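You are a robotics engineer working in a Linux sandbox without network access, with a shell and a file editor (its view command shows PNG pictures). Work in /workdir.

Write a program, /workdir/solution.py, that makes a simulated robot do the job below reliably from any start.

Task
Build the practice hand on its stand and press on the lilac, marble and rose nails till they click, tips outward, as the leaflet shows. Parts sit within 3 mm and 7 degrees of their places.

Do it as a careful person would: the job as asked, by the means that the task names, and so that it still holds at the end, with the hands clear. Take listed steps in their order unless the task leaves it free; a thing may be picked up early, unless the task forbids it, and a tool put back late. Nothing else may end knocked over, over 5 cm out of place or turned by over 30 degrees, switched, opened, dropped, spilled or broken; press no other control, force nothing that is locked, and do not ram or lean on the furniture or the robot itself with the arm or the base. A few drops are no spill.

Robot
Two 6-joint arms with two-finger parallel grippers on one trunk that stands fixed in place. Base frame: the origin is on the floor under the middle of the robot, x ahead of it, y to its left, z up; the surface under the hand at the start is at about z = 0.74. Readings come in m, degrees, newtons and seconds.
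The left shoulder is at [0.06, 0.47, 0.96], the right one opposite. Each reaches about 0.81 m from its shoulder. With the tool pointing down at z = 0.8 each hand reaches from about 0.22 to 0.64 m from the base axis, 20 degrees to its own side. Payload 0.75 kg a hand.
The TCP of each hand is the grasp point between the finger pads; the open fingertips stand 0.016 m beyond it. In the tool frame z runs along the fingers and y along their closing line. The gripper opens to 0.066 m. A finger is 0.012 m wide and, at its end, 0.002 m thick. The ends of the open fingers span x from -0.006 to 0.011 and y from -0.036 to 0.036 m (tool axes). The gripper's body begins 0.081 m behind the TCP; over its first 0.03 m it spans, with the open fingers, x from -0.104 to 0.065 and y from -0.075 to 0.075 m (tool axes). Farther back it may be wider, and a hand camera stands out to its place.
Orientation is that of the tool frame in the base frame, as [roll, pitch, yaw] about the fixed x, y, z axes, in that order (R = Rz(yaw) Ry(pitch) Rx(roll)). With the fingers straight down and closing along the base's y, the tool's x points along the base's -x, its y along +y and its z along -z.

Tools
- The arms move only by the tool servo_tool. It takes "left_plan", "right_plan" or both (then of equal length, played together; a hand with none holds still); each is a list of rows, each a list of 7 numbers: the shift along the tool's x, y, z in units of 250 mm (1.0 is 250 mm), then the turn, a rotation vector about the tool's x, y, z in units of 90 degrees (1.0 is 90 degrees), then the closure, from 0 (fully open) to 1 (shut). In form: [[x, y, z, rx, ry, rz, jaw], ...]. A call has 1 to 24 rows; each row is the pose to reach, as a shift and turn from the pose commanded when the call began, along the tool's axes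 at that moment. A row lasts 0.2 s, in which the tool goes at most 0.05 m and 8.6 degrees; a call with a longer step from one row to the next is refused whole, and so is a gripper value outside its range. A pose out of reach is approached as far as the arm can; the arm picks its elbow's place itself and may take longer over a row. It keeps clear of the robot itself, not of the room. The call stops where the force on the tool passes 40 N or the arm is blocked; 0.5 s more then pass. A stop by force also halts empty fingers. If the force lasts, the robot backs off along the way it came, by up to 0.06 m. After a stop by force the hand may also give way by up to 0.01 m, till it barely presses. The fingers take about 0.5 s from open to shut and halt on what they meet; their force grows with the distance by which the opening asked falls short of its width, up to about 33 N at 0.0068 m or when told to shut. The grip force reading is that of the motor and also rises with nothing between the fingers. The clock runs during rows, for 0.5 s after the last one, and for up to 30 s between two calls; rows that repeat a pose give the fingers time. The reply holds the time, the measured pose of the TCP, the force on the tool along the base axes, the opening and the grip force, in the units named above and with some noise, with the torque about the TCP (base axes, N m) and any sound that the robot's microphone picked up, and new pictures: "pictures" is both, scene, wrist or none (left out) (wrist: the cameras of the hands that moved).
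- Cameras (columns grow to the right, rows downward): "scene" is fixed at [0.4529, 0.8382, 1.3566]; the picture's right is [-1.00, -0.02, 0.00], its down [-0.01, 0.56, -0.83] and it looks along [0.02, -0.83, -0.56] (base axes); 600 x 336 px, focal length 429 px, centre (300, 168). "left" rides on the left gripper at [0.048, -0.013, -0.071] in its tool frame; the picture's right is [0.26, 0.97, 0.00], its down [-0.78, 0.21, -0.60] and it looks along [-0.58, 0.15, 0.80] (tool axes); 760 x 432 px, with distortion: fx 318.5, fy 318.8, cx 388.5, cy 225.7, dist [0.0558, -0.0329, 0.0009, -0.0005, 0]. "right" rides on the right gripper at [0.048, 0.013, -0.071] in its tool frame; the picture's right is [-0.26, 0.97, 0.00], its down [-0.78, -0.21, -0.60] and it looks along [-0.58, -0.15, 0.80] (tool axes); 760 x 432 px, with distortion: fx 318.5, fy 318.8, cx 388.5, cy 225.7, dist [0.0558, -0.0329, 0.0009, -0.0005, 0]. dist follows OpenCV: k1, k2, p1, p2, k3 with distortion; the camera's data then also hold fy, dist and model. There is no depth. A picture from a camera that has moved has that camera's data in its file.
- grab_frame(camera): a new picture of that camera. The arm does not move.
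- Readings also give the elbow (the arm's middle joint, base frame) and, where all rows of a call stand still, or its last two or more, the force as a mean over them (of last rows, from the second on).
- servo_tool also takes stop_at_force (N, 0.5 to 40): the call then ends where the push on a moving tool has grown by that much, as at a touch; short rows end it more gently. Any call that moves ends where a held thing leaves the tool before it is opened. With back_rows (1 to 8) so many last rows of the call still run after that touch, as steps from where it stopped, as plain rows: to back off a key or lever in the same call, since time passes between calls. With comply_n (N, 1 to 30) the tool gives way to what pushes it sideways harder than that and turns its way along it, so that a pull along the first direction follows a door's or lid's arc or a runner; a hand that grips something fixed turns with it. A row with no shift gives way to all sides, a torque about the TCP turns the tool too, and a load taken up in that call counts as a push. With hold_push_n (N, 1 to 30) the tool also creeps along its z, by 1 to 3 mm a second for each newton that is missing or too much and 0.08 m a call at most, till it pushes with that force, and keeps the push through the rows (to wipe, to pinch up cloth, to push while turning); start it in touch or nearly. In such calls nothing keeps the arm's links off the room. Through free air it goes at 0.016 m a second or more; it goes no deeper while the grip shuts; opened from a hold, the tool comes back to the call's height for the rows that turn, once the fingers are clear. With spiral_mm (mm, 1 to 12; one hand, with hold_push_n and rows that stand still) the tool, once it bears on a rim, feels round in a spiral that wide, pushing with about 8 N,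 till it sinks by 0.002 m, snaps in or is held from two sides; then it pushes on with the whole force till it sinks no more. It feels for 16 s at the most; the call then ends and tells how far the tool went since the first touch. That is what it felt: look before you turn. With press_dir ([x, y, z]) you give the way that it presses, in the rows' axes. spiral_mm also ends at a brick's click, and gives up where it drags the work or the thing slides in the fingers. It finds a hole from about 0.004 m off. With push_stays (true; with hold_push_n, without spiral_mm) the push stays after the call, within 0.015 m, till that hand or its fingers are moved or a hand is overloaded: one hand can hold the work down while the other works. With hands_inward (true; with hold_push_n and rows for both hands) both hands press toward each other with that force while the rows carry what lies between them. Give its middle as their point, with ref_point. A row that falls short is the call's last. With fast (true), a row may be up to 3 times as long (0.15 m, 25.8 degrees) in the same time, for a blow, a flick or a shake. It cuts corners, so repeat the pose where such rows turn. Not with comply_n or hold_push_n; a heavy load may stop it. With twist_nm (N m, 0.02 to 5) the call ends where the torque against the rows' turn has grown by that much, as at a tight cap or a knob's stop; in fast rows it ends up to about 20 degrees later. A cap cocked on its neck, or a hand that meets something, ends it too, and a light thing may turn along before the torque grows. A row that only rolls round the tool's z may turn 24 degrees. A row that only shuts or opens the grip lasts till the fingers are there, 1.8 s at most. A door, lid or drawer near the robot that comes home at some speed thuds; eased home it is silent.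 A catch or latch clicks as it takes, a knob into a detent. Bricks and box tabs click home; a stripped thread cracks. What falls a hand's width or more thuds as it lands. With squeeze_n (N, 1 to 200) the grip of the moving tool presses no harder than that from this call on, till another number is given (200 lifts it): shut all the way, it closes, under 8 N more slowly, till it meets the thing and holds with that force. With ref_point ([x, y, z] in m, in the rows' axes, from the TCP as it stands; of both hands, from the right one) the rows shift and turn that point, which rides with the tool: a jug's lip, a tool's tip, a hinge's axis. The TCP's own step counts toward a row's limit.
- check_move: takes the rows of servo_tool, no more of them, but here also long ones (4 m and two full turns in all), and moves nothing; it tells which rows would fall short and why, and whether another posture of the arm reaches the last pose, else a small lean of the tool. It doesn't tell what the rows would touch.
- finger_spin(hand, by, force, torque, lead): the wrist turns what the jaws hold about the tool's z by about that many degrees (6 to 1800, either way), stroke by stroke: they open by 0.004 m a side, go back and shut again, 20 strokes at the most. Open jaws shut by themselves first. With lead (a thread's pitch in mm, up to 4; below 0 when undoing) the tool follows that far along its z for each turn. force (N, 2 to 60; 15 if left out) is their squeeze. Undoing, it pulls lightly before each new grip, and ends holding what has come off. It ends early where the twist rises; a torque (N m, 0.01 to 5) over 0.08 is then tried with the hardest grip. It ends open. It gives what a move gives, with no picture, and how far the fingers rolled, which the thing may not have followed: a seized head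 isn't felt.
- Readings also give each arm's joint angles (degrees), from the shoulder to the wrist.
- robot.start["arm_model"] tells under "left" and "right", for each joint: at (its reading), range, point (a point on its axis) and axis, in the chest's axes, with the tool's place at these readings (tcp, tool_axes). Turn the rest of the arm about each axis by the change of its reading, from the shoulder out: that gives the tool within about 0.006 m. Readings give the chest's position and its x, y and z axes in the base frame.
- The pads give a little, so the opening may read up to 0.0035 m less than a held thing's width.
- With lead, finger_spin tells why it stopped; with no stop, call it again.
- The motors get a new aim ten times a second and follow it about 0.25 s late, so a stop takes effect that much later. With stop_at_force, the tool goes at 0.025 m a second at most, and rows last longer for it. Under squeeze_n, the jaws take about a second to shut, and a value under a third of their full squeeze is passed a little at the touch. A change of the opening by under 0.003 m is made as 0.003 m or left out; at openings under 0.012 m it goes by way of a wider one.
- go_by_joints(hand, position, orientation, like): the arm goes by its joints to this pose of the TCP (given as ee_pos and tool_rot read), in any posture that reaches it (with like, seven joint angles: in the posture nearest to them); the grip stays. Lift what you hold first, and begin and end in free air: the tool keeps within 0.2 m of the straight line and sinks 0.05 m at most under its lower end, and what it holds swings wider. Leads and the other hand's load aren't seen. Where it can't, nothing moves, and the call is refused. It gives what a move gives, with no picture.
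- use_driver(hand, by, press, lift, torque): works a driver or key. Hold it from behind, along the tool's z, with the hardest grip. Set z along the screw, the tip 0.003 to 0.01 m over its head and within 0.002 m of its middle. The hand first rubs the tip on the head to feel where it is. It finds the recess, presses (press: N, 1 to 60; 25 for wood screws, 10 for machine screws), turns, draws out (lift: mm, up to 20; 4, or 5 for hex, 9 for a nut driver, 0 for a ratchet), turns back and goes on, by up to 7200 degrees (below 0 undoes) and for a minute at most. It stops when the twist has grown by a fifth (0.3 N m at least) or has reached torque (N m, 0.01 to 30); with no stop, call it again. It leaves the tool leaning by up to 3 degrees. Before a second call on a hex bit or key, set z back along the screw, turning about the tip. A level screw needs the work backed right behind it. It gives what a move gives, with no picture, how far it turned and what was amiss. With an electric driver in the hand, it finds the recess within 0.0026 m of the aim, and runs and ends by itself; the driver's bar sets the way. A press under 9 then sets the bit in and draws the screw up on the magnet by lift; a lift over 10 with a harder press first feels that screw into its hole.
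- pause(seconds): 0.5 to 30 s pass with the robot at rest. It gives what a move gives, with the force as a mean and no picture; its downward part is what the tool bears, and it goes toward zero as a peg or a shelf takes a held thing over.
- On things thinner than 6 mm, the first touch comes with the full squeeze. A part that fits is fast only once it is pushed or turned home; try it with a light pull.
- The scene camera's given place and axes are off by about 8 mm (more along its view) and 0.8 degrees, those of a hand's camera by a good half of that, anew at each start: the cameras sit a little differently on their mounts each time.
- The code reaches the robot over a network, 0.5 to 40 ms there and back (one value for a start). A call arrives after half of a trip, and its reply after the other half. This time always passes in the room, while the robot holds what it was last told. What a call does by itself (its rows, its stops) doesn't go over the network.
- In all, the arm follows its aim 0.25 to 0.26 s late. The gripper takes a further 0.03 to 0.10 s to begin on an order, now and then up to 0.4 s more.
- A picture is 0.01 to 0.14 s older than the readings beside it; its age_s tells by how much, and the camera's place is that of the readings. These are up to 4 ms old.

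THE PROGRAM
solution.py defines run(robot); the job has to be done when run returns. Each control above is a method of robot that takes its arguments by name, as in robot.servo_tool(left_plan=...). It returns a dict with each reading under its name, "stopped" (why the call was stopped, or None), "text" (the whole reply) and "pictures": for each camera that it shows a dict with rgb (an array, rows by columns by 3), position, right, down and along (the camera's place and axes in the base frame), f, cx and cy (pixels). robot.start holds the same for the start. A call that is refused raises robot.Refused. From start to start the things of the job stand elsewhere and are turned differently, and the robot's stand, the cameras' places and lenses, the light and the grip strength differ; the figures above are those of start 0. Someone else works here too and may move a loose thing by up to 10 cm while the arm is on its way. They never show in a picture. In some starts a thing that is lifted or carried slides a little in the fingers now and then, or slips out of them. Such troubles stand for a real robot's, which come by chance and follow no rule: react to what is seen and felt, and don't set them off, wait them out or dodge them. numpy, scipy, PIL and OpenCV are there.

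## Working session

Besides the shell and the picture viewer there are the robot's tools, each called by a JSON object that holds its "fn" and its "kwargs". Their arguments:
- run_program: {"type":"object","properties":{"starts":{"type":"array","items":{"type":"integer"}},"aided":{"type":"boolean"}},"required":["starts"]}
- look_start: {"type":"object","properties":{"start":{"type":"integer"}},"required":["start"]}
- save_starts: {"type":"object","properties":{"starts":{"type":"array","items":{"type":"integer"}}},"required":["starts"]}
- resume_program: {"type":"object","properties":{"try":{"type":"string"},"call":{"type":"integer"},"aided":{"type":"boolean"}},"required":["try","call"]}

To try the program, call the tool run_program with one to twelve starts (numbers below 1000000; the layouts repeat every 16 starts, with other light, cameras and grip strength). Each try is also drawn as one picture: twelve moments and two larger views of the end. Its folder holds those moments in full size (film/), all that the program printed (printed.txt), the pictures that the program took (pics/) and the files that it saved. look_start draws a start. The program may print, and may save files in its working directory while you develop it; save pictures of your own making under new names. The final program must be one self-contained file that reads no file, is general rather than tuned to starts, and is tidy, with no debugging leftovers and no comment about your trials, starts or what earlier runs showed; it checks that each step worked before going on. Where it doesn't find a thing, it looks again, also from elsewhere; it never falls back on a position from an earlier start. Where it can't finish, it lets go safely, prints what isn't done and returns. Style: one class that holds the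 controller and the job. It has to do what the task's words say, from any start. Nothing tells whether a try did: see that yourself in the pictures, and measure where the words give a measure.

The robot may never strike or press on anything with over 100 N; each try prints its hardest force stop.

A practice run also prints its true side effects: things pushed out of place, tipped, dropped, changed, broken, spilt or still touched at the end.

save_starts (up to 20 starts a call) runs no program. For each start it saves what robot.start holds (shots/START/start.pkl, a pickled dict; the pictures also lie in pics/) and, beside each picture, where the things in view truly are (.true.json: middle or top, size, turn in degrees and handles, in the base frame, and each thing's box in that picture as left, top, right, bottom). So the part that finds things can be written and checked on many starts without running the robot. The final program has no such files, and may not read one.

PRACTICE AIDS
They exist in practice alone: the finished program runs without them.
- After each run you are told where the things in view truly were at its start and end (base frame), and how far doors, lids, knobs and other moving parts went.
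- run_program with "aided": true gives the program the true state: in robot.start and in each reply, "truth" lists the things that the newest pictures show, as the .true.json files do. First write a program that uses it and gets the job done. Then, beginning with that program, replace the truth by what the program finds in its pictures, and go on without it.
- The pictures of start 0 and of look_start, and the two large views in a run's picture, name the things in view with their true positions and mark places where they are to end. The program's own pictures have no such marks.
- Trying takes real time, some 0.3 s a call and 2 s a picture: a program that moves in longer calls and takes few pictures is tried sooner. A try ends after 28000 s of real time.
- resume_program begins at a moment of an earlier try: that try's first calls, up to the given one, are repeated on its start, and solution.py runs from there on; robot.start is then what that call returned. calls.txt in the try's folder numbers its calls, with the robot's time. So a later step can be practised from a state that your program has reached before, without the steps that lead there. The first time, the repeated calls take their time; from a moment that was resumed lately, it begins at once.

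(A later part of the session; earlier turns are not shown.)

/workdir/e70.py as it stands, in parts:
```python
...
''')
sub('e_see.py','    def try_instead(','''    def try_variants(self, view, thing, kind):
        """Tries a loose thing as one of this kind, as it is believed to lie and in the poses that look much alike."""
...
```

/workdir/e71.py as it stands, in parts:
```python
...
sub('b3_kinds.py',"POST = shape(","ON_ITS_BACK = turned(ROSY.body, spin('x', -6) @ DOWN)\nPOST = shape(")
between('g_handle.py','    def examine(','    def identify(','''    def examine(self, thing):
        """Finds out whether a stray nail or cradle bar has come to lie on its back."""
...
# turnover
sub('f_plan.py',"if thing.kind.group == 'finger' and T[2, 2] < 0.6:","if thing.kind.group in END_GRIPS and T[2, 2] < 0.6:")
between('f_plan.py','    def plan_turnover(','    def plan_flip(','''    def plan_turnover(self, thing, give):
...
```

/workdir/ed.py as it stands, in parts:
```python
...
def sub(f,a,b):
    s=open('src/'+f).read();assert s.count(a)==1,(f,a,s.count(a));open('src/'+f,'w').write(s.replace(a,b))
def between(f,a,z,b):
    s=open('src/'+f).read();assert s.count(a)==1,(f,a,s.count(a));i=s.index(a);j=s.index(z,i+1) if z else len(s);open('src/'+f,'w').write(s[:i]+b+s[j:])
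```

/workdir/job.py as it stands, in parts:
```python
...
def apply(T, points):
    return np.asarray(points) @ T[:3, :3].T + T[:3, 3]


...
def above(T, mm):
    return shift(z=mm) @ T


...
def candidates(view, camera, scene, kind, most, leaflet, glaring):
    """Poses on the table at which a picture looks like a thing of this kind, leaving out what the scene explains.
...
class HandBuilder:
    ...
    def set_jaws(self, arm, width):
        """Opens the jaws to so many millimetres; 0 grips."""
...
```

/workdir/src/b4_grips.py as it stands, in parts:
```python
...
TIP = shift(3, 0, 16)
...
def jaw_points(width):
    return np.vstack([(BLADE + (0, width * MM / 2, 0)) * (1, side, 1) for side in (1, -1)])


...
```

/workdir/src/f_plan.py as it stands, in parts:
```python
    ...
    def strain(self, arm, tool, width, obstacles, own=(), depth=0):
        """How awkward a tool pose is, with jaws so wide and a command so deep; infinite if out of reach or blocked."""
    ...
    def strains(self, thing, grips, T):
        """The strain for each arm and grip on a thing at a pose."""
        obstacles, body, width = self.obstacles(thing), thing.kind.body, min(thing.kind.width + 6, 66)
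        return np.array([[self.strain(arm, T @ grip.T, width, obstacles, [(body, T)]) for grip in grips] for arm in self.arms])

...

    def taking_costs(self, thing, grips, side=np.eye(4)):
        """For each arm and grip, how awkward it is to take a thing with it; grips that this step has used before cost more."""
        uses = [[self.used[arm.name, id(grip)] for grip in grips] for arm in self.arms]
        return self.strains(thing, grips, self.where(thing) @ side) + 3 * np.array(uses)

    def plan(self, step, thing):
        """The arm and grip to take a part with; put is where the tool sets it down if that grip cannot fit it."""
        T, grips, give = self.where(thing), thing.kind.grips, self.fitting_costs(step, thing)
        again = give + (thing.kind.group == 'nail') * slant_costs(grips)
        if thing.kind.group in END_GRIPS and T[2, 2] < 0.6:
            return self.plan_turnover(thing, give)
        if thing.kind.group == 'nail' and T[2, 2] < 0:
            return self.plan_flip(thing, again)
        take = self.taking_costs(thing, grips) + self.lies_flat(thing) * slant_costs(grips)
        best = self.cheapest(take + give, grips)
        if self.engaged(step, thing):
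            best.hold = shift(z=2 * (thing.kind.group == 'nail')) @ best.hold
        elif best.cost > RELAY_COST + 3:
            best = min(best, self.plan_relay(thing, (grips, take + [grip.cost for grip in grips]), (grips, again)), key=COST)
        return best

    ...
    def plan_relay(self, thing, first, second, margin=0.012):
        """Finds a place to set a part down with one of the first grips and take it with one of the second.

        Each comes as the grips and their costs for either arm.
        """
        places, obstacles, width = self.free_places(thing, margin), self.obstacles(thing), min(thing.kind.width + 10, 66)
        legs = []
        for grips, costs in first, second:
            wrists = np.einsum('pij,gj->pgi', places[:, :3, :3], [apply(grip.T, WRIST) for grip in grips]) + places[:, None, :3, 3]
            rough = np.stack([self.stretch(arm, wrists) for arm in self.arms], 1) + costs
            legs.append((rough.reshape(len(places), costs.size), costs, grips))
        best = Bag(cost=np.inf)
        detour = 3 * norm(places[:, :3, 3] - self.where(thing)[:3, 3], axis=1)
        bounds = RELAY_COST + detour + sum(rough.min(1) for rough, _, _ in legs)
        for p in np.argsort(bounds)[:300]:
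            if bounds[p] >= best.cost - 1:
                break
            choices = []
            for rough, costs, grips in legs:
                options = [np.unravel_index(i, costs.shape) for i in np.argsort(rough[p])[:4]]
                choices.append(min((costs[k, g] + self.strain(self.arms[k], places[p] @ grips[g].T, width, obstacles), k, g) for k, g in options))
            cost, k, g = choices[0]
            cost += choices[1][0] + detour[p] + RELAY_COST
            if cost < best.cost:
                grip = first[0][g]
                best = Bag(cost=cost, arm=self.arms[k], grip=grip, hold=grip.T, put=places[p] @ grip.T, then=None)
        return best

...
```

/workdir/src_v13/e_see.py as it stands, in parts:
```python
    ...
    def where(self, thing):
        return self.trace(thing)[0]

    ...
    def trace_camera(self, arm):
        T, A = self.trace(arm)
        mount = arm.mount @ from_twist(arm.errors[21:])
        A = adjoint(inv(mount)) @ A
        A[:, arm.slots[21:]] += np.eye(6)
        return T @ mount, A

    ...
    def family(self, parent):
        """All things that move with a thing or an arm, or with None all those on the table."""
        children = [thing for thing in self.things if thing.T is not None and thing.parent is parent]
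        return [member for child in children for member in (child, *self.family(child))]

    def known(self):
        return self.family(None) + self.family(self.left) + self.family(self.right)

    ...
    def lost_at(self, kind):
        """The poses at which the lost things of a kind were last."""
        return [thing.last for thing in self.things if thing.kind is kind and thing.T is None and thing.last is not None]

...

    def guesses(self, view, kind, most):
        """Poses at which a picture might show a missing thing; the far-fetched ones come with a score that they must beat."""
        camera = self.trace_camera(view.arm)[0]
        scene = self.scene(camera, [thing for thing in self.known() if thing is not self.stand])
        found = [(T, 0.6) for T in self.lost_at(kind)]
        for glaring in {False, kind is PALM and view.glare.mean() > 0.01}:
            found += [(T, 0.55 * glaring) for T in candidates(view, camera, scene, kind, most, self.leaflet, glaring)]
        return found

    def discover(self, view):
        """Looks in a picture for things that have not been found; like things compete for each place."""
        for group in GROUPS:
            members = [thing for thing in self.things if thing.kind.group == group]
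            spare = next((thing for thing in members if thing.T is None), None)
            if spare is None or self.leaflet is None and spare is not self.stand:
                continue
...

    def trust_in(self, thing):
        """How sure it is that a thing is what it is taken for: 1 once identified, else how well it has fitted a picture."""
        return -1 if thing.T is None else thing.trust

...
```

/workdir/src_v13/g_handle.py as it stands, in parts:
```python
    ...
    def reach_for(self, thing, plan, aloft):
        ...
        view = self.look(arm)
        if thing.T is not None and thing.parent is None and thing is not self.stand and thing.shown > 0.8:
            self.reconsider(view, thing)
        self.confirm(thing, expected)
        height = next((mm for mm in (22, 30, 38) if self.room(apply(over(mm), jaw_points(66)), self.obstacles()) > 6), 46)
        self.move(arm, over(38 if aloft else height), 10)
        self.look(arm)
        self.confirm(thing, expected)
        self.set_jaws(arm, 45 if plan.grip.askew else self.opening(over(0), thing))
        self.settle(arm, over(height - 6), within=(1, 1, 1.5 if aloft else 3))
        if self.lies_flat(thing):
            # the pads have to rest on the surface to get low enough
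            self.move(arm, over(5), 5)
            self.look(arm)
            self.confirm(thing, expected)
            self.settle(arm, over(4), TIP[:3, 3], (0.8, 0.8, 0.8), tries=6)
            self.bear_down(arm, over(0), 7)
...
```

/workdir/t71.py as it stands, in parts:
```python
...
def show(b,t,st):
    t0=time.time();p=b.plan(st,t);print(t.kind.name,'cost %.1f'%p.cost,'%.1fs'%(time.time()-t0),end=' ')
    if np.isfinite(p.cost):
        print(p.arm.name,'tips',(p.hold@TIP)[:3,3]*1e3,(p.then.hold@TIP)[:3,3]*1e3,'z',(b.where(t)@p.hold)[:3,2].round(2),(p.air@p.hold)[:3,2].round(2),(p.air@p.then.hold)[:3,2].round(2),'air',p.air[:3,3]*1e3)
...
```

```bash
cd /workdir && cat src/b2_pictures.py src/b3_kinds.py src/b4_grips.py
```

```text
# ---------------------------------------------------------------- pictures

SHAPE_ERROR = 0.15 * MM


def project(view, points):
    """Pixels of points given in the camera frame; points out of sight fall far outside."""
    z = np.maximum(points[..., 2], 1e-4)
    x, y = points[..., 0] / z, points[..., 1] / z
    near = x * x + y * y < 2.5
    r = np.minimum(x * x + y * y, 2.5)
    k1, k2, p1, p2 = view.dist[:4]
    gain = 1 + k1 * r + k2 * r * r
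    u = x * gain + near * (2 * p1 * x * y + p2 * (r + 2 * x * x))
    v = y * gain + near * (2 * p2 * x * y + p1 * (r + 2 * y * y))
    return np.stack([u, v], -1) * view.focal + view.centre


def sample(image, pixels):
    pixels = np.clip(pixels, -99, 9999).astype(np.float32)
    return cv2.remap(image, pixels[..., 0], pixels[..., 1], cv2.INTER_LINEAR, borderMode=cv2.BORDER_REPLICATE)


def in_frame(view, pixels, margin=3):
    return np.all((pixels > margin) & (pixels < np.array(view.rgb.shape[1::-1]) - 1 - margin), axis=-1)


def colours(rgb):
    """Logarithmic brightness, red against green and blue against green."""
    log = np.log(cv2.GaussianBlur(rgb.astype(np.float32), (0, 0), 1.0) + 8)
    return log.mean(2), log[..., 0] - log[..., 1], log[..., 2] - log[..., 1]


def camera_tint(rgb):
    """The camera's colour cast, judged by the wooden table top, which is the yellowest thing in sight."""
    light, u, v = colours(rgb)
    lit = (light > min(4.3, np.median(light))) & (rgb.max(2) < 245)
    wood = lit & (v < np.percentile(v[lit], 8) + 0.09)
    return np.median(u[wood]) - 0.19, np.median(v[wood]) + 0.235


def develop(picture, tint):
    """A picture with its lens data and, for each tone, a map of where it shows."""
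    light, u, v = colours(picture['rgb'])
    u, v = u - tint[0], v - tint[1]
    rgb = cv2.GaussianBlur(picture['rgb'].astype(np.float32), (0, 0), 0.7)
    warm = expit((0.07 - v + u) / 0.025)
    warm_in_blue_light = np.maximum(warm, expit((u + 0.5 * v - 0.035) / 0.015))
    glare = np.clip((rgb[..., 0] - 246) / 6, 0, 1)
    skin = expit((u + 1.05 * v - 0.02) / 0.02) * expit((u - 0.14) / 0.02) * expit(-v / 0.03) * expit((light - 3.7) / 0.12)
    maps = {
        # where red is overexposed, skin looks like wood
        SKIN: np.maximum(skin, 0.45 * glare * expit((-0.1 - v) / 0.02)),
        WHITE: expit((v + 0.10) / 0.025) * expit((0.15 - u) / 0.025) * warm * expit((light - 4.45) / 0.12),
        BOARD: expit((v - u - 0.07) / 0.03) * expit((0.03 - u) / 0.02),
        PURPLE: expit((u + v - 0.26) / 0.06) * expit((v - 0.5 * u - 0.02) / 0.04) * expit((u - 0.06) / 0.03),
        ROSE: expit((u + v - 0.42) / 0.06) * expit((u - v - 0.2) / 0.04),
        PALE: np.clip((0.35 - np.hypot(1.4 * u, v)) / 0.2, 0, 1) * warm_in_blue_light * expit((light - 4.0) / 0.15),
        WOOD: np.maximum(np.abs(u - 0.19) < 0.07, glare) * (np.abs(v + 0.235) < 0.11) * (light > 4.3),
    }
    # in tinted shade, a tone still stands out from its surroundings in some grade, where it is plausible at all
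    grades = {SKIN: (u, skin), WHITE: (np.clip(v, -0.3, 0.02) * warm, expit((v + 0.17) / 0.02) * expit((light - 4.6) / 0.1))}
    return Bag(rgb=rgb, maps=maps, grades=grades, glare=glare,
               focal=np.array([picture['f'], picture.get('fy', picture['f'])]),
               centre=np.array([picture['cx'], picture['cy']]), dist=np.asarray(picture.get('dist', np.zeros(5))))


def outline(view, body, T, scene, gap=3.0):
    """Visible outline points of a body at T in the camera frame, and how a twist of it moves them in the picture."""
    eye = inv(T)[:3, 3]
    facing = np.einsum('efk,ek->ef', body.normals, eye - body.edges[:, 0]) > 0
    rim = (facing[:, 0] != facing[:, 1]) & (body.tones[body.owner] != HIDDEN)
    ends, owner = body.edges[rim], body.owner[rim]
    seen = apply(T, ends)
    length = norm(np.diff(seen[..., :2] / np.maximum(seen[..., 2:], 0.03), axis=1)[:, 0], axis=1) * view.focal[0]
    total = np.r_[0, np.cumsum(np.minimum(length, 1500))]
    at = np.arange(gap / 2, total[-1], gap)
    e = np.searchsorted(total, at, side='right') - 1
    along = ends[e, 1] - ends[e, 0]
    points = ends[e, 0] + along * ((at - total[e]) / np.diff(total)[e])[:, None]
    out = np.cross(along, points - eye)
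    out *= (np.sign(np.sum(out * (points - body.middles[owner[e]]), 1)) / norm(out, axis=1))[:, None]
    rays, tone = apply(T, points + 0.25 * MM * out), body.tones[owner[e]]
    pixels = project(view, apply(T, points))
    keep = np.isinf(first_met([(body, T)], rays)[0])
    whole = max(keep.sum(), 1)
    depth, behind = first_met(scene, rays)
    blends = (behind == tone) | (behind == HIDDEN) | (tone == PALE) & np.isin(behind, (WHITE, GREY))
    keep = in_frame(view, pixels) & (rays[:, 2] > 0.02) & ~blends & ((depth - 1) * norm(rays, axis=1) > -1.5 * MM)
    points, along, rays, pixels, tone = (a[keep] for a in (points, along, rays, pixels, tone))
    moves = np.stack([project(view, apply(T, points + 1e-6 * axis)) - pixels for axis in np.eye(3)], 2) / 1e-6
    tangent = np.einsum('nik,nk->ni', moves, along)
    normal = tangent[:, ::-1] * [1, -1] / np.maximum(norm(tangent, axis=1), 1e-9)[:, None]
    normal *= np.sign(np.sum(normal * (project(view, rays) - pixels), 1))[:, None]
    moves = np.concatenate([moves, np.cross(points[:, None], moves)], 2)
    return Bag(points=points, pixels=pixels, normal=normal, tone=tone, shown=len(points) / whole,
               moves=moves, J=np.einsum('nik,ni->nk', moves, normal))


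def shape_noise(rim):
    """How a model's errors and a picture's blur shift neighbouring outline points alike (square pixels)."""
    scale = norm(rim.J[:, :3], axis=1) * SHAPE_ERROR
    return np.outer(scale, scale) * np.exp(-0.5 * cdist(rim.points, rim.points, 'sqeuclidean') / 0.012 ** 2) + 0.25 ** 2


def find_edges(view, rim, reach):
    """For each outline point the edges met along its normal: offsets in pixels and how well each fits its tone."""
    steps = np.arange(-reach - 4, reach + 5)
    line = rim.pixels[:, None] + steps[None, :, None] * rim.normal[:, None]
    side = rim.normal[:, None, ::-1] * [1.3, -1.3]
    rgb = (sample(view.rgb, line - side) + sample(view.rgb, line) + sample(view.rgb, line + side)) / 3
    n = len(steps)

    def window(a, start):
        return sum(a[:, 4 + k:n - 4 + k] for k in range(start, start + 3)) / 3

    def sides(image, rows):
        values = sample(image, line[rows])
        return (window(values, -4) + window(values, -3)) / 2, (window(values, 1) + window(values, 2)) / 2

    fit, unclear = np.zeros((2, len(line), n - 8))
    light = np.log(rgb.mean(2) + 8)
    darker = window(light, 1) - window(light, -3)
    for tone in np.unique(rim.tone):
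        rows = rim.tone == tone
        if tone in view.maps:
            (inside, outside), glare = sides(view.maps[tone], rows), sides(view.glare, rows)
            fit[rows] = np.clip(1.4 * (inside - outside), 0, 1) ** 2
            if tone != WHITE:
                unclear[rows] = np.maximum(inside, glare[0]) * np.maximum(glare[0], glare[1] * outside / 0.45).clip(0, 1)
            if tone in view.grades:
                grade, plausible = (sides(image, rows) for image in view.grades[tone])
                fit[rows] = np.maximum(fit[rows], plausible[0] * np.clip((grade[0] - grade[1]) / 0.16, 0, 1) ** 2)
        elif tone == DARK:
            fit[rows] = np.clip(darker[rows] / 0.5, 0, 1) ** 2 * expit((window(light[rows], 1) - 4.25) / 0.06)
        else:
            fit[rows] = np.clip(darker[rows] / 0.15, 0, 1) ** 2
    change = rgb[:, 2:] - rgb[:, :-2]
    hue = np.outer(rim.tone == SKIN, (4, -8, 4)) + np.outer(rim.tone == PALE, (3, 0, -3))
    slope = np.hypot(norm(change, axis=2), np.einsum('nsk,nk->ns', change, hue))
    before, peak, after = slope[:, 2:-4], slope[:, 3:-3], slope[:, 4:-2]
    offset = steps[4:-4] + np.clip(0.5 * (before - after) / np.minimum(before - 2 * peak + after, -1e-6), -0.5, 0.5)
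    strongest = cv2.dilate(peak, np.ones((1, 7), np.uint8))
    fit = np.maximum(fit, 0.6 * unclear * np.clip((peak - 4) / 10, 0, 1))
    fit *= (peak >= before) & (peak > after) & in_frame(view, line[:, 4:-4], 2)
    return offset, fit * (peak / np.maximum(strongest, 1e-6)) ** 2 * peak / (peak + 8)


def nearest_edge(offset, fit, expected, width):
    """The offset of the edge near where it is expected, and a weight from 0 to 1 for there being one."""
    weight = fit * np.exp(-0.5 * ((offset - expected[:, None]) / width) ** 2)
    total = weight.sum(1)
    return (weight * offset).sum(1) / np.maximum(total, 1e-9), total / (total + 0.12)


def search(view, bodies, covers, doubt):
    """Samples twists of the bodies widely for those at which their outlines best enclose their tones."""
    rims = [outline(view, body, T, bodies + covers, 6) for body, T in bodies]
    variances, axes = np.linalg.eigh(doubt)
    root = axes * np.sqrt(np.maximum(variances, 0))
    moves = np.vstack([rim.moves @ root[6 * k:6 * k + 6] for k, rim in enumerate(rims)])
    main = np.linalg.eigh(np.einsum('nik,nil->kl', moves, moves))[1][:, -6:]
    pixels, normal, tones = (np.concatenate([getattr(rim, name) for rim in rims]) for name in ('pixels', 'normal', 'tone'))
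    maps = {tone: cv2.GaussianBlur(view.maps[tone], (0, 0), 2) for tone in set(tones) & set(view.maps)}
    if not maps:
        return np.zeros((len(bodies), 6))
    dice = np.random.default_rng(0)
    draws = dice.normal(0, 1.5, (4000, 6))
    for _ in range(5):
        at = pixels + np.einsum('nik,dk->dni', moves @ main, draws, optimize=True)
        contrast = sum((sample(member, (at - 4 * normal)[:, tones == tone]) - sample(member, (at + 4 * normal)[:, tones == tone])).sum(1)
                       for tone, member in maps.items())
        best = draws[np.argsort(0.003 * np.sum(draws ** 2, 1) - contrast / len(tones))[:30]]
        draws = np.vstack([best, dice.choice(best, 800) + dice.multivariate_normal(np.zeros(6), 0.25 * np.cov(best.T), 800)])
    return (root @ main @ best[0]).reshape(-1, 6)


def align(view, bodies, covers, doubt, widely=False):
    """Fits (body, pose) pairs, whose twists have the joint covariance doubt, to the edges in a picture."""
    count = len(bodies)
    twists, reach = (search(view, bodies, covers, doubt), np.full(count, 10)) if widely else (np.zeros((count, 6)), None)
    for _ in range(6):
        placed = [(body, T @ from_twist(twist)) for (body, T), twist in zip(bodies, twists)]
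        rims = [outline(view, body, T, placed + covers) for body, T in placed]
        if reach is None:
            blocks = [doubt[6 * k:6 * k + 6, 6 * k:6 * k + 6] for k in range(count)]
            reach = np.array([np.sqrt(np.max(np.sum(rim.J @ block * rim.J, 1), initial=0)) for rim, block in zip(rims, blocks)])
            reach = np.clip(2 * reach + 2, 5, 40)
        edges = [find_edges(view, rim, int(far)) if len(rim.J) else None for rim, far in zip(rims, reach)]
        start, noises = twists.copy(), [shape_noise(rim) for rim in rims]
        for share in (0.5, 0.35, 0.25, 0.18):
            H, pull, hits = np.zeros((6 * count, 6 * count)), np.zeros((count, 6)), np.zeros(count)
            for k, rim in enumerate(rims):
                if edges[k]:
                    width = max(reach[k] * share, 0.9)
                    offset, weight = nearest_edge(*edges[k], rim.J @ (twists[k] - start[k]), width)
                    weighted = solve(noises[k] + np.diag((1.5 * width) ** 2 / (weight + 1e-6)), rim.J).T
                    H[6 * k:6 * k + 6, 6 * k:6 * k + 6] = weighted @ rim.J
                    pull[k], hits[k] = weighted @ (offset + rim.J @ start[k]), weight.mean()
            twists = (doubt @ solve(np.eye(6 * count) + H @ doubt, pull.ravel())).reshape(-1, 6)
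        if reach.max() <= 4:
            break
        reach = np.maximum(reach * 0.5, 4)
    score = np.average(hits, weights=[len(rim.J) ** 0.5 + 1e-6 for rim in rims])
    return Bag(twists=twists, H=H, pull=pull.ravel(), hits=hits, rims=rims, score=score)


def stencil(body, tone, yaw, grid, cells):
    """A body seen from above on a grid: +1 where it has the tone, and as much below 0 in a band around that."""
    mask = np.zeros((2 * cells + 1,) * 2, np.uint8)
    for corners in (c for c, own in zip(body.corners, body.tones) if own == tone):
        hull = cv2.convexHull((apply(spin('z', yaw), corners - body.centre)[:, :2] / grid + cells).astype(np.float32))
        cv2.fillConvexPoly(mask, np.round(hull * 8).astype(np.int32), 1, shift=3)
    mask = cv2.erode(mask, np.ones((2, 2), np.uint8)) if mask.sum() > 60 else mask
    band = cv2.dilate(mask, np.ones((9, 9), np.uint8)) - cv2.dilate(mask, np.ones((3, 3), np.uint8))
    return (mask / mask.sum() - band / band.sum()).astype(np.float32)


def candidates(view, camera, scene, kind, most, leaflet, glaring):
    """Poses on the table at which a picture looks like a thing of this kind, leaving out what the scene explains.

    With glaring, all that is overexposed passes for its colour.
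    """
    body, grid = kind.body, kind.grid * MM
    height = TABLE + kind.lies[0] * MM
    xs, ys = np.arange(0.2, 0.78, grid), np.arange(-0.52, 0.52, grid)
    rays = apply(inv(camera), np.stack(np.broadcast_arrays(xs[None], ys[:, None], height + body.centre[2]), -1))
    pixels = project(view, rays)
    free = in_frame(view, pixels) & (norm(rays, axis=2) < 0.5)
    if leaflet is not None:
        free &= (xs[None] < leaflet[0] + 0.03) | (np.abs(ys[:, None] - leaflet[1]) > 0.26)
    depth, met = first_met(scene, rays[free])
    free[free] = depth > 0.995
    layers = [(tone, share, ((sample(np.maximum(view.maps[tone], glaring * view.glare), pixels) - 0.5) * free).astype(np.float32))
              for tone, share in kind.tones]
    rows, columns = np.nonzero(cv2.blur(layers[0][2], (5, 5)) > 0.25)
    if not len(rows):
        return []
    cells = int(body.radius / grid) + 5
    y0, x0 = max(rows.min() - cells, 0), max(columns.min() - cells, 0)
    window = np.s_[y0:rows.max() + cells, x0:columns.max() + cells]
    yaws = np.arange(0, 360, kind.yaw_step)
    scores = np.array([sum(share * cv2.filter2D(layer[window], -1, stencil(body, tone, yaw, grid, cells),
                                                borderType=cv2.BORDER_CONSTANT) for tone, share, layer in layers) for yaw in yaws])
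    best, found = scores.max(0), []
    while len(found) < most and best.max() > kind.likeness - 0.13 * glaring:
        row, column = np.unravel_index(best.argmax(), best.shape)
        T = pose((xs[x0 + column], ys[y0 + row], height)) @ spin('z', yaws[scores[:, row, column].argmax()])
        found.append(T @ pose(-body.centre * (1, 1, 0)))
        cv2.circle(best, (int(column), int(row)), int(0.7 * body.radius / grid), 0, -1)
    return found


def lightness(view, T, points):
    """Logarithmic brightness at a grid of points (mm) of a body at T in the camera frame."""
    return np.log(sample(view.rgb, project(view, apply(T, points * MM))) + 8).mean(2)


def shows_nail_underside(view, T):
    """A nail's flat underside is evenly lit, while its arched top has a flank that is darker than its middle line."""
    y = np.linspace(-6, 10, 40)
    x = np.outer((0, 0.3, -0.3, 0.85, -0.85), np.interp(y, (-6, 1, 10), (6.2, 7.3, 7.25)))
    light = np.percentile(lightness(view, T, np.stack(np.broadcast_arrays(x, y, 0), -1)), 90, axis=1)
    return light[:3].max() - light[3:].min() < 0.045


def shows_cradle_underside(view, T):
    """The cradle bar's underside has peg holes, which are darker than all around them."""
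    patch = box((-2, 0, 2), (-1.5, 0, 1.5), (20 if inv(T)[2, 3] > 0 else 0.9,))
    spots = np.array([(side * x, y, 0) for side in (1, -1) for x, y in ((30, -2), (21, -3.5), (39, 0.5), (28, 6), (32, -10))])
    light = np.median(lightness(view, T, spots[:, None] + patch), 1).reshape(2, -1)
    return np.max(light[:, 1:].min(1) - light[:, 0]) > 0.45


def floor_votes(view, camera, scene, floor):
    """Where on a grid a picture shows the table top ending towards the robot, and where a board (+) or none (-)."""
    rays = apply(inv(camera), floor)
    pixels = project(view, rays)
    free = in_frame(view, pixels)
    free[free] = np.isinf(first_met(scene, rays[free])[0])
    log = np.log(sample(view.rgb, pixels) + 8)
    ends = np.roll(sample(view.maps[WOOD], pixels), -1, 0) * (norm(log - np.roll(log, 2, 0), axis=2) > 0.2)
    return np.array([ends * cv2.erode(free.astype(np.uint8), np.ones((7, 5), np.uint8)), free * (sample(view.maps[BOARD], pixels) - 0.3)])
# ---------------------------------------------------------------- the things

def turned(body, turn):
    """A turn about the middle of a body."""
    return pose(body.centre) @ turn @ pose(-body.centre)


def kind_of(name, body, tones, grid, yaw_step, likeness, lies, doubt, variants=(), **more):
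    """lies: height of the origin over the table (mm), first the likeliest; variants: turns that look much alike."""
    return Bag(name=name, body=body, tones=tones, grid=grid, yaw_step=yaw_step, likeness=likeness, lies=lies, doubt=doubt,
               variants=[turned(body, turn) for turn in variants], **more)


def finger_kind(name, length, half_width, half_height):
    return kind_of(name, finger_shape(length, half_width, half_height), ((SKIN, 0.75), (PALE, 0.25)), 2, 6, 0.45,
                   half_height + np.array([3, 0, 6]), spread((8, 8, 4), (6, 6, 6)),
                   [spin('y', roll) for roll in (90, -90, 180)], group='finger', length=length, width=2 * half_width + 0.5)


def nail_kind(name, tone):
    return kind_of(name, nail_shape(tone), ((tone, 1),), 1.5, 15, 0.55, [18, 0, 6], spread((6, 6, 9), (4, 4, 12)),
                   [spin('z', 180)], group='nail', width=14.2)


FLAT = spread((12, 12, 0.2), (0.1, 0.1, 5))
STAND = kind_of('stand', stand_shape(), ((WHITE, 1),), 4, 5, 0.4, [0], FLAT, [spin('z', a) for a in (90, 180, 270)], group='stand', width=36)
CRADLE = kind_of('cradle bar', cradle_shape(), ((PURPLE, 1),), 3, 5, 0.5, [4, 0, 6], spread((8, 8, 4), (7, 5, 6)),
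                 [spin('z', 180)], group='cradle', width=23.5)
PALM = kind_of('palm', palm_shape(), ((SKIN, 1),), 3, 10, 0.5, [5, 0, 6], spread((8, 8, 3), (3, 3, 9)),
               [spin('z', a) for a in range(30, 360, 30)], group='palm', width=53.5)
LONG = finger_kind('long finger', 84.25, 8.05, 8)
MEDIUM = finger_kind('medium finger', 74.15, 8.05, 8)
SHORT = finger_kind('short finger', 58.15, 7.33, 8)
THUMB = finger_kind('thumb', 56.2, 9.58, 8.95)
MARBLE, LILAC, ROSY = nail_kind('marble nail', PALE), nail_kind('lilac nail', PURPLE), nail_kind('rose nail', ROSE)
ON_ITS_BACK = turned(ROSY.body, spin('x', -6) @ DOWN)
POST = shape((box((-4, 4), (-8, 8), (-12, 0)), GREY))
POST_WITH_NAIL = shape((box((-9, 9), (-15, 15), (-12, 6)), GREY))
KINDS = STAND, CRADLE, PALM, LONG, MEDIUM, MEDIUM, SHORT, THUMB, MARBLE, MARBLE, LILAC, LILAC, ROSY


def kinds_like(kind):
    return list({other.name: other for other in KINDS if other.group == kind.group}.values())
# ---------------------------------------------------------------- the gripper's shape and its grips (mm)

TIP = shift(3, 0, 16)
PAD_BEYOND_TIP = 1.7
WRIST = np.array([0, 0, -0.2])
# rail, jaw roots, motor, bracket, camera and wrist
BLOCKS = (((-20, 30), (-75, 75), (-104, -77)), ((-33, 30), (-45, 45), (-77, -45)), ((-35, 20), (-24, 24), (-140, -104)),
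          ((-108, -35), (-26, 26), (-142, -96)), ((30, 66), (-27, 27), (-98, -70)), ((-36, 36), (-36, 36), (-220, -140)))
HOUSING = np.vstack([box(*(np.linspace(low, high, 2 + (high - low) // 26) for low, high in block)) for block in BLOCKS]) * MM
BLADE = np.array([(x, y, z) for z, left, right, inner, outer in
                  (np.array([16, -1.9, 8, 0, 1.75]) + share * np.array([-58, -20.7, 11.5, 5.6, 25]) for share in np.linspace(0, 1, 14) ** 2)
                  for x in np.linspace(left, right, 5) for y in (inner, outer)]) * MM


def jaw_points(width):
    return np.vstack([(BLADE + (0, width * MM / 2, 0)) * (1, side, 1) for side in (1, -1)])


def lowest_corner(tool):
    """The point of the fingertips, in the tool frame, that first meets a level surface."""
    return apply(TIP, np.r_[np.clip(tool[2, :2] / 0.15, -1, 1) * (-5, -1), PAD_BEYOND_TIP] * MM)


OTHER_HAND = shape(*[(box(*(np.add(span, (-8, 8)) for span in block)), DARK) for block in BLOCKS], (jaw_points(28) / MM, DARK))


def distance_to(body, points):
    """How far points, given in the body's frame, at least lie outside it."""
    return np.maximum.reduceat(points @ body.planes[:, :3].T + body.planes[:, 3], body.first, axis=1).min()


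def leaning(x, y, z, yaw, lean):
    """The tool's pose with the fingertips at a point, at a heading and leant towards its camera."""
    return shift(x, y, z) @ spin('z', yaw) @ spin('y', -lean) @ DOWN @ inv(TIP)


def grips_at(spots, watched=(0, 0, 0), askew=False):
    """Tool poses in a part's frame for spots (x, y, z of the fingertips, heading, cost), flipped and leant.

    A grip costs more if the camera faces away from the watched point. Askew grips only serve to bring a part nearer.
    """
    grips = []
    for (x, y, z, yaw, cost), flip, lean in product(spots, (0, 180), range(-48, 49, 8)):
        T = leaning(x, y, z + 5 * abs(np.sin(lean * DEG)), yaw + flip, lean)
        blind = apply(inv(T), np.array(watched) * MM)[0] > 20 * MM
        grips.append(Bag(T=T, cost=cost + (lean / 20) ** 2 + 2 * blind, crowding=0, askew=askew))
    return grips


def grips_for(kind):
    if kind is STAND:
        return grips_at([(-10, 21, 28, 90, 0), (-10, 21, 28, 0, 0)], (-10, 21, 28))
    if kind is CRADLE:
        return cradle_grips((0, 7, -7, 14, -14), 0)
    if kind is PALM:
        return grips_at([(0.5, 51, 7, 90, 0)])
    if kind.group == 'nail':
        return nail_grips([(0, 6, -1.7, 90, 0)]) + grips_at([(0, 0, -1, 90 + a, 12) for a in (25, -25)], askew=True)
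    spots = [(0, -y, z, 90, ((y - 28) / 12) ** 2 + cost) for y in np.arange(22, kind.length - 22, 9) for z, cost in ((-4, 0), (-1.5, 4))]
    return grips_at(spots, (0, 16, 0)) + grips_at([(0, -28, -4, 90 + a, abs(a) / 2) for a in (20, -20, 40, -40)], askew=True)


def slant_costs(grips):
    """Slanting pads touch the surface with a corner only, and slide over a nail that lies flat on it."""
    return np.array([(np.arccos(-grip.T[2, 2].clip(-1)) / (7 * DEG)) ** 2 for grip in grips])


def cradle_grips(angles, best):
    """Grips across the cradle bar at angles along its arc."""
    return grips_at([(126 * np.sin(a * DEG), 120 - 126 * np.cos(a * DEG), 5, a, ((abs(a) - best) / 8) ** 2) for a in angles])


def crowding(tool):
    """A tool that leans out over a nail's tip leaves more room for the other hand."""
    return np.clip(26 - np.arcsin(tool[1, 2]) / DEG, 0, 30) / 3


def nail_grips(spots):
    """Slanting pads are shifted to meet the nail where it is widest."""
    grips = grips_at(spots, (0, 40, 0))
    for grip in grips:
        grip.T = shift(y=4.5 * grip.T[1, 2]) @ grip.T
        grip.crowding = crowding(grip.T)
    return grips


def nail_presses():
    """Turns of the tool at which the long edge of shut jaws lies level across a nail; a corner would slide off its arch."""
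    turns = [(spin('z', yaw) @ spin('x', roll) @ spin('z', flip) @ DOWN, (yaw / 30) ** 2 + (roll / 20) ** 2)
             for yaw, roll, flip in product((0, 25, -25, 45, -45), range(-48, 49, 8), (0, 180))]
    return [Bag(T=T, cost=cost + crowding(T)) for T, cost in turns]


for _kind in KINDS:
    _kind.grips = grips_for(_kind)
PEG_GRIPS = grips_at([(20, -70.2, 12.8, 90 + a, 25 + abs(a) / 2) for a in (0, 20, -20)], (20, -70, 13))
END_GRIPS = {'finger': grips_at([(0, -7, -4, 90, 0)], (0, -30, 0)), 'cradle': cradle_grips((21, -21, 14, -14), 21)}
# a nail on its back is taken at a slant and swung round till it hangs root down, past upright, from where it falls over
FLIP_TAKE = Bag(T=leaning(0, 9, 3.5, 270, -43), cost=0, askew=False)
FLIP_ENDS = [Bag(T=leaning(0, 8, 6.5, 90, lean), cost=cost) for lean, cost in ((58, 0), (56, 1), (53.5, 6))]
NAIL_PRESSES = nail_presses()
PALM_HOLDS = grips_at([(x, y, 24.1 + PAD_BEYOND_TIP, yaw, 0) for yaw in range(0, 180, 20)
                       for x, y in ((0, -42), (20, -38), (-20, -38), (0, -22), (24, -14), (-20, -18), (0, 0))], (0, -15, 24))
```

```bash
cd /workdir && cat ed.py && cat dv.py && cat t2.py && cat an9.py && ls runs | tail -30
```

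```text
import os;os.chdir('/workdir')
def sub(f,a,b):
    s=open('src/'+f).read();assert s.count(a)==1,(f,a,s.count(a));open('src/'+f,'w').write(s.replace(a,b))
def between(f,a,z,b):
    s=open('src/'+f).read();assert s.count(a)==1,(f,a,s.count(a));i=s.index(a);j=s.index(z,i+1) if z else len(s);open('src/'+f,'w').write(s[:i]+b+s[j:])
"""Dev helpers on top of job.py"""
import os;os.environ.setdefault('OPENBLAS_NUM_THREADS','1')
import sys,pickle,time,glob,json,re
sys.path.insert(0,'/workdir')
from job import *
import job
np.set_printoptions(precision=1,suppress=True,linewidth=170)
MD=np.array([1000]*3+[57.3]*3)
NAMES={'stand':'hand stand','cradle bar':'purple cradle bar','palm':'practice palm','long finger':'long practice finger','medium finger':'medium practice finger','short finger':'short practice finger','thumb':'practice thumb'}
def truth_of(s):
    T={}
    for f in glob.glob(f'/workdir/shots/{s%16}/pics/*.true.json'):
        for t in json.load(open(f))['things']: T[t['name']+str(t['centre'])]=t
    return list(T.values())
def compare(b,truth):
    o=[]
    for t in b.things:
        if t.T is None: o.append(t.kind.name+' LOST');continue
        T=b.where(t);c=apply(T,t.kind.body.centre);c_=[x for x in truth if x['name']==NAMES.get(t.kind.name,t.kind.name)]
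        if not c_: continue
        x=min(c_,key=lambda x:norm(c-x['centre']));d=(c-x['centre'])*1e3;per=180 if t.kind.group=='board' else 360
        o.append('%s %.0f,%.0f,%.0f|%.0f|t%.0f/%d'%(t.kind.name[:6],*d,(heading(T)-x['yaw']+per/2)%per-per/2,np.degrees(np.arccos(T[2,2])),x['tilt']))
    return '  '.join(o)
def overlay(b,view,sc=1,crop=None,gap=2.5,tag=''):
    cam=b.trace_camera(view.arm)[0];scene=b.scene(cam,b.known())
    im=np.clip(view.rgb,0,255).astype(np.uint8);x0,y0,x1,y1=crop or (0,0,760,432)
    im=cv2.warpAffine(im,np.array([[1/sc,0,x0+.5/sc-.5],[0,1/sc,y0+.5/sc-.5]]),(int((x1-x0)*sc),int((y1-y0)*sc)),flags=cv2.INTER_CUBIC|cv2.WARP_INVERSE_MAP)
    jaws=b.jaws_in(cam,JAWS,[view.arm])
    for k,(body,T) in enumerate(scene[4:]+jaws):
        n=len(scene)-4;r=outline(view,body,T,scene if k<n else jaws,gap/min(sc,1.5)*1.3)
        col=(0,255,255) if k>=n else (0,255,0) if getattr(b.known()[k],'seen',None) is not False else (255,0,0)
        for q in np.round((r.pixels-[x0,y0]+.5)*sc-.5).astype(int):
            if 0<=q[0]<im.shape[1] and 0<=q[1]<im.shape[0]: im[q[1]:q[1]+1+(sc>2),q[0]:q[0]+1+(sc>2)]=col
    im=np.ascontiguousarray(im[::-1,::-1]);cv2.putText(im,tag,(3,12),0,.45,(255,255,0),1,cv2.LINE_AA);return im
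def grid(ims,n,fn='/workdir/v/a.png'):
    ims=list(ims)
    while len(ims)%n: ims.append(np.zeros_like(ims[0]))
    cv2.imwrite(fn,np.vstack([np.hstack(ims[i:i+n]) for i in range(0,len(ims),n)])[...,::-1])
def hits(b): return ' '.join('%s:%.2f/%.1f'%(t.kind.name[:4],t.hit,t.shown) for t in b.known() if getattr(t,'seen',None) is not None)
class Tap:
    limit=1800
    """Counts calls, keeps pictures."""
    def __init__(s,robot,n=0): s.r=robot;s.start=robot.start;s.Refused=robot.Refused;s.n=n;s.say=print
    def __getattr__(s,name):
        f=getattr(s.r,name)
        def g(**k):
            s.n+=1
            if s.n>s.limit: raise SystemExit('call limit')
            r=f(**k);extra=[l for l in r['text'].split('\n') if not re.match(r'(t:|(left|right)_[a-z_ ]+:|(left|right) joints allow|chest|truth|picture|stops so far: \d+, the hardest at \d+ N$|taken)',l)]
            if extra: getattr(s,'say')('   >>',' | '.join(extra)[:200])
            return r
        return g
import io,traceback
SHARED=list({id(k):k for k in KINDS}.values())+list(FITS.values())
class Pk(pickle.Pickler):
    def persistent_id(s,o): return next((i for i,k in enumerate(SHARED) if k is o),None) if isinstance(o,Bag) else None
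class Un(pickle.Unpickler):
    def persistent_load(s,i): return SHARED[i] if i<len(SHARED) else None
def dump(b):
    f=io.BytesIO();Pk(f).dump({k:v for k,v in b.__dict__.items() if k not in('robot','reply') and not callable(v)});return f.getvalue()
def undump(s,robot=None):
    b=HandBuilder.__new__(HandBuilder);b.__dict__.update(Un(io.BytesIO(s)).load());b.robot=robot;b.__dict__.setdefault('used',Counter())
    for name,kind,on,seat in STEPS: b.steps[name].seat=seat
    return b
def save(b,name,quiet=False):
    pickle.dump((b.robot.n,dump(b)),open(name+'.ck','wb'))
    if not quiet: print('checkpoint',name,b.robot.n)
def load(robot,path):
    n,s=pickle.load(open(glob.glob('/workdir/runs/'+path.replace('/','*/')+'.ck')[0],'rb'));b=undump(s,Tap(robot,n));b.reply=robot.start;return watch(b)
def watch(b):
    """Saves the state before each picture, for replay, and logs the main moves."""
    snap=b.snap
    def snap2(arm):
        v=snap(arm);v.n=b.robot.n;p=dict(b.reply['pictures'][arm.name]);p['rgb']=cv2.imencode('.png',p['rgb'])[1];pickle.dump((dump(b),arm.name,p,b.reply.get('truth')),open('s%04d.pkl'%v.n,'wb'));return v
    b.snap=snap2;log=open('log.txt','w');t0=time.time()
    def say(*a): print('%4d %4.0fs'%(b.robot.n,time.time()-t0),*a,file=log,flush=True)
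    b.say=b.robot.say=say
    send=b.send;calls=open('forces.pkl','wb')
    def send2(arm,aims,**k):
        a0,q0=arm.aim,arm.q
        try: return send(arm,aims,**k)
        finally:
            r=b.reply;pickle.dump(dict(n=b.robot.n,arm=arm.name,a0=a0,q0=q0,aims=aims,q=arm.q,f=r[arm.name+'_ft_force'],t=r[arm.name+'_torque'],w=arm.width,tool=b.tool(arm),stopped=r['stopped'],who=[f.name for f in traceback.extract_stack() if f.filename.endswith('job.py')]),calls);calls.flush()
    b.send=send2
    def wrap(name,before=None,after=None):
        f=getattr(b,name)
        def g(*a,**k):
            if before: before(*a,**k)
            try: r=f(*a,**k)
            except Setback as e:
                if not hasattr(e,'told'): e.told=1;say('  !! in',name,e)
                raise
            if after: after(r,*a,**k)
            return r
        setattr(b,name,g)
    def mis():
        st=getattr(b,'now',None);t=st and next((a.load for a in b.arms if a.load),st.thing)
        return ' | off %s'%b.misfit(b.steps[st.name],t) if t and t.T is not None and b.stand.T is not None and st.on and t.kind is st.kind and norm(b.misfit(st,t)[:3])<60 else ''
    def start(st):
        if not st.failures: save(b,st.name.replace(' ','_'),True)
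        b.now=st;say('== '+st.name,'failures',st.failures)
    wrap('install',start,lambda r,st:say('== DONE',st.name,b.misfit(st,st.thing)))
    wrap('look',after=lambda r,arm:say('  look',arm.name[0],hits(b),mis()))
    wrap('grasp',lambda t,p:say('grasp',t.kind.name,p.arm.name,'cost %.0f'%getattr(p,'cost',0),'lean %.0f'%np.degrees(np.arccos(-(b.where(t)@p.hold)[2,2])),'at',b.where(t)[:3,3]*1e3,'relay' if getattr(p,'put',None) is not None else ''),lambda r,t,p:say('  width',p.arm.width,tw(p.hold@t.T)))
    wrap('put_down',lambda a,T:say('put_down',(T@TIP)[:3,3]*1e3))
    wrap('align',after=lambda r,*a:say('  aligned',mis()))
    wrap('press',after=lambda r,arm,g,p,f:say('  press',arm.name[0],(apply(b.tool(arm),p)-apply(g,p))*1e3,np.array(b.reply[arm.name+'_ft_force'])))
    for n in('recover','review','hold_palm','let_go','set_aside','present','press_on','pass_over'): wrap(n,lambda *a,n=n,**k:say(n))
    wrap('slide_in',lambda st,a:st.failures or save(b,st.name.replace(' ','_')+'_held',True));wrap('lay_on',lambda st,a:st.failures or save(b,st.name.replace(' ','_')+'_held',True))
    wrap('identify',lambda t:say('identify',t.kind.name),lambda r,t:say('  is',t.kind.name,t.T is not None));wrap('check',lambda *a:say('== check'),lambda r,*a:[say('   ',st.name,st.done and b.misfit(st,st.thing)) for st in b.work()]);wrap('fetch');wrap('best_stand_shift',after=lambda r:say('shift',r*1e3))
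    wrap('survey',after=lambda r:(save(b,'survey',True),say('edge %.3f'%b.table_edge,compare(b,truth_of(int(os.getcwd().split('start')[1]))))))
    return b
import os
def replay(path):
    s,h,p,tr=pickle.load(open(path,'rb'));b=undump(s);arm=getattr(b,h)
    if p['rgb'].ndim<3: p['rgb']=cv2.imdecode(p['rgb'],1)
    v=develop(p,arm.tint);v.arm=arm;v.truth=tr;return b,v
def tw(T): return to_twist(T)*MD
def sd(b,A): return np.sqrt(np.diag(A@b.doubt@A.T))*MD
def get(b,kind,k=0): return [t for t in b.things if t.kind is kind][k]
def forces(run):
    f=open(glob.glob('/workdir/runs/'+run+'*')[0]+'/forces.pkl','rb');o=[]
    while True:
        try: o.append(Bag(**pickle.load(f)))
        except Exception: return o
def from_picture(robot,run,n):
    """State at a picture of an earlier run."""
    s,h,p,tr=pickle.load(open(glob.glob('/workdir/runs/%s*'%run)[0]+'/s%04d.pkl'%n,'rb'));b=undump(s,Tap(robot,n));b.reply=robot.start;return watch(b)
def told(b,*names):
    tr=b.reply.get('truth') or []
    return ' '.join('%s %s y%.0f t%.0f;'%(t['name'][:6],np.array(t['centre'])*1e3,t['yaw'],t['tilt']) for t in tr if any(n in t['name'] for n in names))
_undump=undump
def undump(s,robot=None):
    b=_undump(s,robot)
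    if 'fixtures' not in b.__dict__: b.fixtures=[(x,np.eye(4)) for x in b.boards]
    return b

_undump2=undump
def undump(s,robot=None):
    b=_undump2(s,robot)
    for t in b.things:
        if not hasattr(t,'trust'): t.trust=t.best_hit
    return b
from dv import *
for run in sys.argv[1:]:
  for d in sorted(glob.glob('runs/'+run+'*')):
    L=open(d+'/log.txt').read().splitlines();seen=set();o=d[-3:]
    for i,l in enumerate(L):
        if l.endswith('press_on'):
            n=int(next(x for x in L[i::-1] if ' look ' in x)[:4]);b,v=replay(d+'/s%04d.pkl'%n);b.observe(v);st=b.next_step()
            if st.name in seen: continue
            seen.add(st.name);t0=time.time();p=b.plan_press(st.thing)
            if np.isinf(p.cost): o+=' | %s INF'%st.name[:3];continue
            N=b.where(st.thing)[:3,:3];z=N.T@p.tool[:3,2];x=N.T@p.tool[:3,0]
            o+=' | %s %s %.0f(h%.0f) z%.0f,%.0f %.0fs'%(st.name[:3],p.arm.name[0],p.cost,p.hold.cost,*np.degrees(np.arcsin(z[:2])),time.time()-t0)
    print(o,flush=True)
from dv import *
import sys
def wrap(a): return (a+180)%360-180
def rel(tr,p):
    if not tr: return None
    ns=[t for t in tr if 'nail' in t['name'] and norm(np.array(t['centre'])-p)<0.012]
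    if not ns: return None
    n=ns[0];fs=[t for t in tr if ('finger' in t['name'] or 'thumb' in t['name']) and 'board' not in t['name'] and t['centre'][2]>0.77]
    def side(f):
        d=np.array(n['centre'][:2])-f['centre'][:2];a=np.radians(f['yaw']);return abs(d@[np.cos(a),np.sin(a)])
    fs=[f for f in fs if side(f)<0.006]
    if not fs: return None
    f=min(fs,key=side);return wrap(n['yaw']-f['yaw'])
for run in sorted(glob.glob('runs/%s*'%sys.argv[1])):
    F=forces(run[5:]);pics=sorted(int(p[-8:-4]) for p in glob.glob(run+'/s0*.pkl')+glob.glob(run+'/s1*.pkl'))
    G=[]
    for c in F:
        if 'press_on' in c.who and 'bear_down' in c.who and 'hold_palm' not in c.who:
            if G and c.n-G[-1][-1].n==1: G[-1].append(c)
            else: G.append([c])
    for g in G:
        p=apply(g[0].tool,TIP[:3,3]);tr=lambda n:pickle.load(open(run+'/s%04d.pkl'%n,'rb'))[3]
        before=[r for r in (rel(tr(n),p) for n in [n for n in pics if n<g[0].n][-3:]) if r is not None]
        after=[r for r in (rel(tr(n),p) for n in [n for n in pics if n>g[-1].n][:14]) if r is not None]
        s,h,pp,_=pickle.load(open(run+'/s%04d.pkl'%[n for n in pics if n<g[0].n][-1],'rb'));b=undump(s);st=b.next_step();N=b.where(st.thing)[:3,:3]
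        d=[N.T@(apply(c.tool,lowest_corner(c.tool))-apply(g[0].tool,lowest_corner(g[0].tool)))*1e3 for c in g]
        tw_=[to_twist(g[0].tool[:3,:3] is None or pose(np.zeros(3),c.tool[:3,:3]@g[0].tool[:3,:3].T))[5]/DEG for c in g]
        print(run[-3:],g[0].n,st.name[:6],g[0].arm[0],'z',(N.T@g[0].tool[:3,2])[:2]*57,'n%d F%.0f'%(len(g),max(c.f[2] for c in g)),'slide',d[-1][:2],'max %.1f'%max(norm(x[:2]) for x in d),'twist %.1f'%tw_[-1],'yaw',before[-1:],'->',after[:1],'STOP' if g[-1].stopped else '')
088_start139
088_start140
088_start141
088_start146
089_start138
090_start138
091_start147
091_start148
091_start149
091_start150
091_start151
091_start152
091_start153
091_start154
091_start155
091_start156
091_start157
091_start172
092_start149
092_start150
092_start156
092_start158
092_start159
092_start160
092_start161
092_start162
092_start163
092_start172
092_start188
092_start204
```

```bash
cd /workdir && cat > /tmp/e1.py <<'E'
import sys;sys.path.insert(0,'/workdir')
from ed import *
between('f_plan.py','    def taking_costs(self','    def plan(self, step','''    def hazard(self, thing, tool, width):
        """What it costs that jaws so wide pass the work on their way down to a low part; a touch could lever the palm off."""
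        if apply(tool, TIP[:3, 3])[2] > TABLE + 0.027 or self.stand.T is None:
            return 0
        work = [(part.kind.body, self.where(part)) for part in self.family(self.stand) if part is not thing]
        room = self.room(np.vstack([apply(above(tool, mm), jaw_points(width)) for mm in (0, 8, 16, 28)]), work)
        return np.inf if room < (3 if thing.kind.group == 'nail' else -1.5) else (max(8 - room, 0) / 1.5) ** 2

    def taking_costs(self, thing, grips, side=np.eye(4)):
        """For each arm and grip, how awkward it is to take a thing with it; grips that this step has used before cost more."""
        T, uses = self.where(thing) @ side, [[self.used[arm.name, id(grip)] for grip in grips] for arm in self.arms]
        hazards = [self.hazard(thing, T @ grip.T, ASKEW_OPENING if grip.askew else min(thing.kind.width + 6, 66)) for grip in grips]
        return self.strains(thing, grips, T) + hazards + 3 * np.array(uses)

''')
sub('f_plan.py','''                choices.append(min((costs[k, g] + self.strain(self.arms[k], places[p] @ grips[g].T, width, obstacles), k, g) for k, g in options))
''','''                choices.append(min((costs[k, g] + self.strain(self.arms[k], places[p] @ grips[g].T, width, obstacles)
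                                    + self.hazard(thing, places[p] @ grips[g].T, width), k, g) for k, g in options))
''')
sub('g_handle.py',"self.set_jaws(arm, 45 if plan.grip.askew","self.set_jaws(arm, ASKEW_OPENING if plan.grip.askew")
sub('b4_grips.py',"PAD_BEYOND_TIP = 1.7\n","PAD_BEYOND_TIP = 1.7\nASKEW_OPENING = 45\n")
between('e_see.py','    def guesses(self','    def trust_in(self','''    def guesses(self, view, kind, most):
        """Poses at which a picture might show a missing thing, with the score to beat and the share of its outline that has to show."""
        camera = self.trace_camera(view.arm)[0]
        scene = self.scene(camera, [thing for thing in self.known() if thing is not self.stand])
        found = [(T, 0.6, 0.4) for T in self.lost_at(kind)]
        share = 0.4 if most == 1 else 0.65 if kind.group == 'nail' and found else 0.9
        for glaring in {False, kind is PALM and view.glare.mean() > 0.01}:
            least = 0.55 if glaring else 0.6 if share == 0.65 else 0.5
            found += [(T, least, share) for T in candidates(view, camera, scene, kind, most + 1, self.leaflet, glaring)]
        return found

    def discover(self, view):
        """Looks in a picture for things that have not been found; like things compete for each place."""
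XX
''')
E
git diff --stat 2>/dev/null | tail -1; grep -n "askew" src/*.py | head -20
```

```text
src/b4_grips.py:37:def grips_at(spots, watched=(0, 0, 0), askew=False):
src/b4_grips.py:46:        grips.append(Bag(T=T, cost=cost + (lean / 20) ** 2 + 2 * blind, crowding=0, askew=askew))
src/b4_grips.py:58:        return nail_grips([(0, 6, -1.7, 90, 0)]) + grips_at([(0, 0, -1, 90 + a, 12) for a in (25, -25)], askew=True)
src/b4_grips.py:60:    return grips_at(spots, (0, 16, 0)) + grips_at([(0, -28, -4, 90 + a, abs(a) / 2) for a in (20, -20, 40, -40)], askew=True)
src/b4_grips.py:99:FLIP_TAKE = Bag(T=leaning(0, 9, 3.5, 270, -43), cost=0, askew=False)
src/f_plan.py:64:        costs = np.array([np.inf if grip.askew else grip.cost + grip.crowding for grip in grips]) + self.strains(thing, grips, seat)
src/f_plan.py:94:        give = np.minimum(give, 2 * RELAY_COST) + [np.inf if grip.askew else grip.cost for grip in grips]
src/f_plan.py:260:                 np.array([np.inf if grip.askew else grip.cost for grip in grips]) + extra) for step, grips, extra in jobs]
src/g_handle.py:137:        self.set_jaws(arm, 45 if plan.grip.askew else self.opening(over(0), thing))
src/g_handle.py:165:        if not (arm.width > 4 and (plan.grip.askew or thing is self.stand or abs(arm.width + 1 - thing.kind.width) < 3 + thing.kind.width / 15)):
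src/g_handle.py:178:        if not plan.grip.askew:
src/h_job.py:256:            raise Setback(f'the {step.name} lies askew')
```

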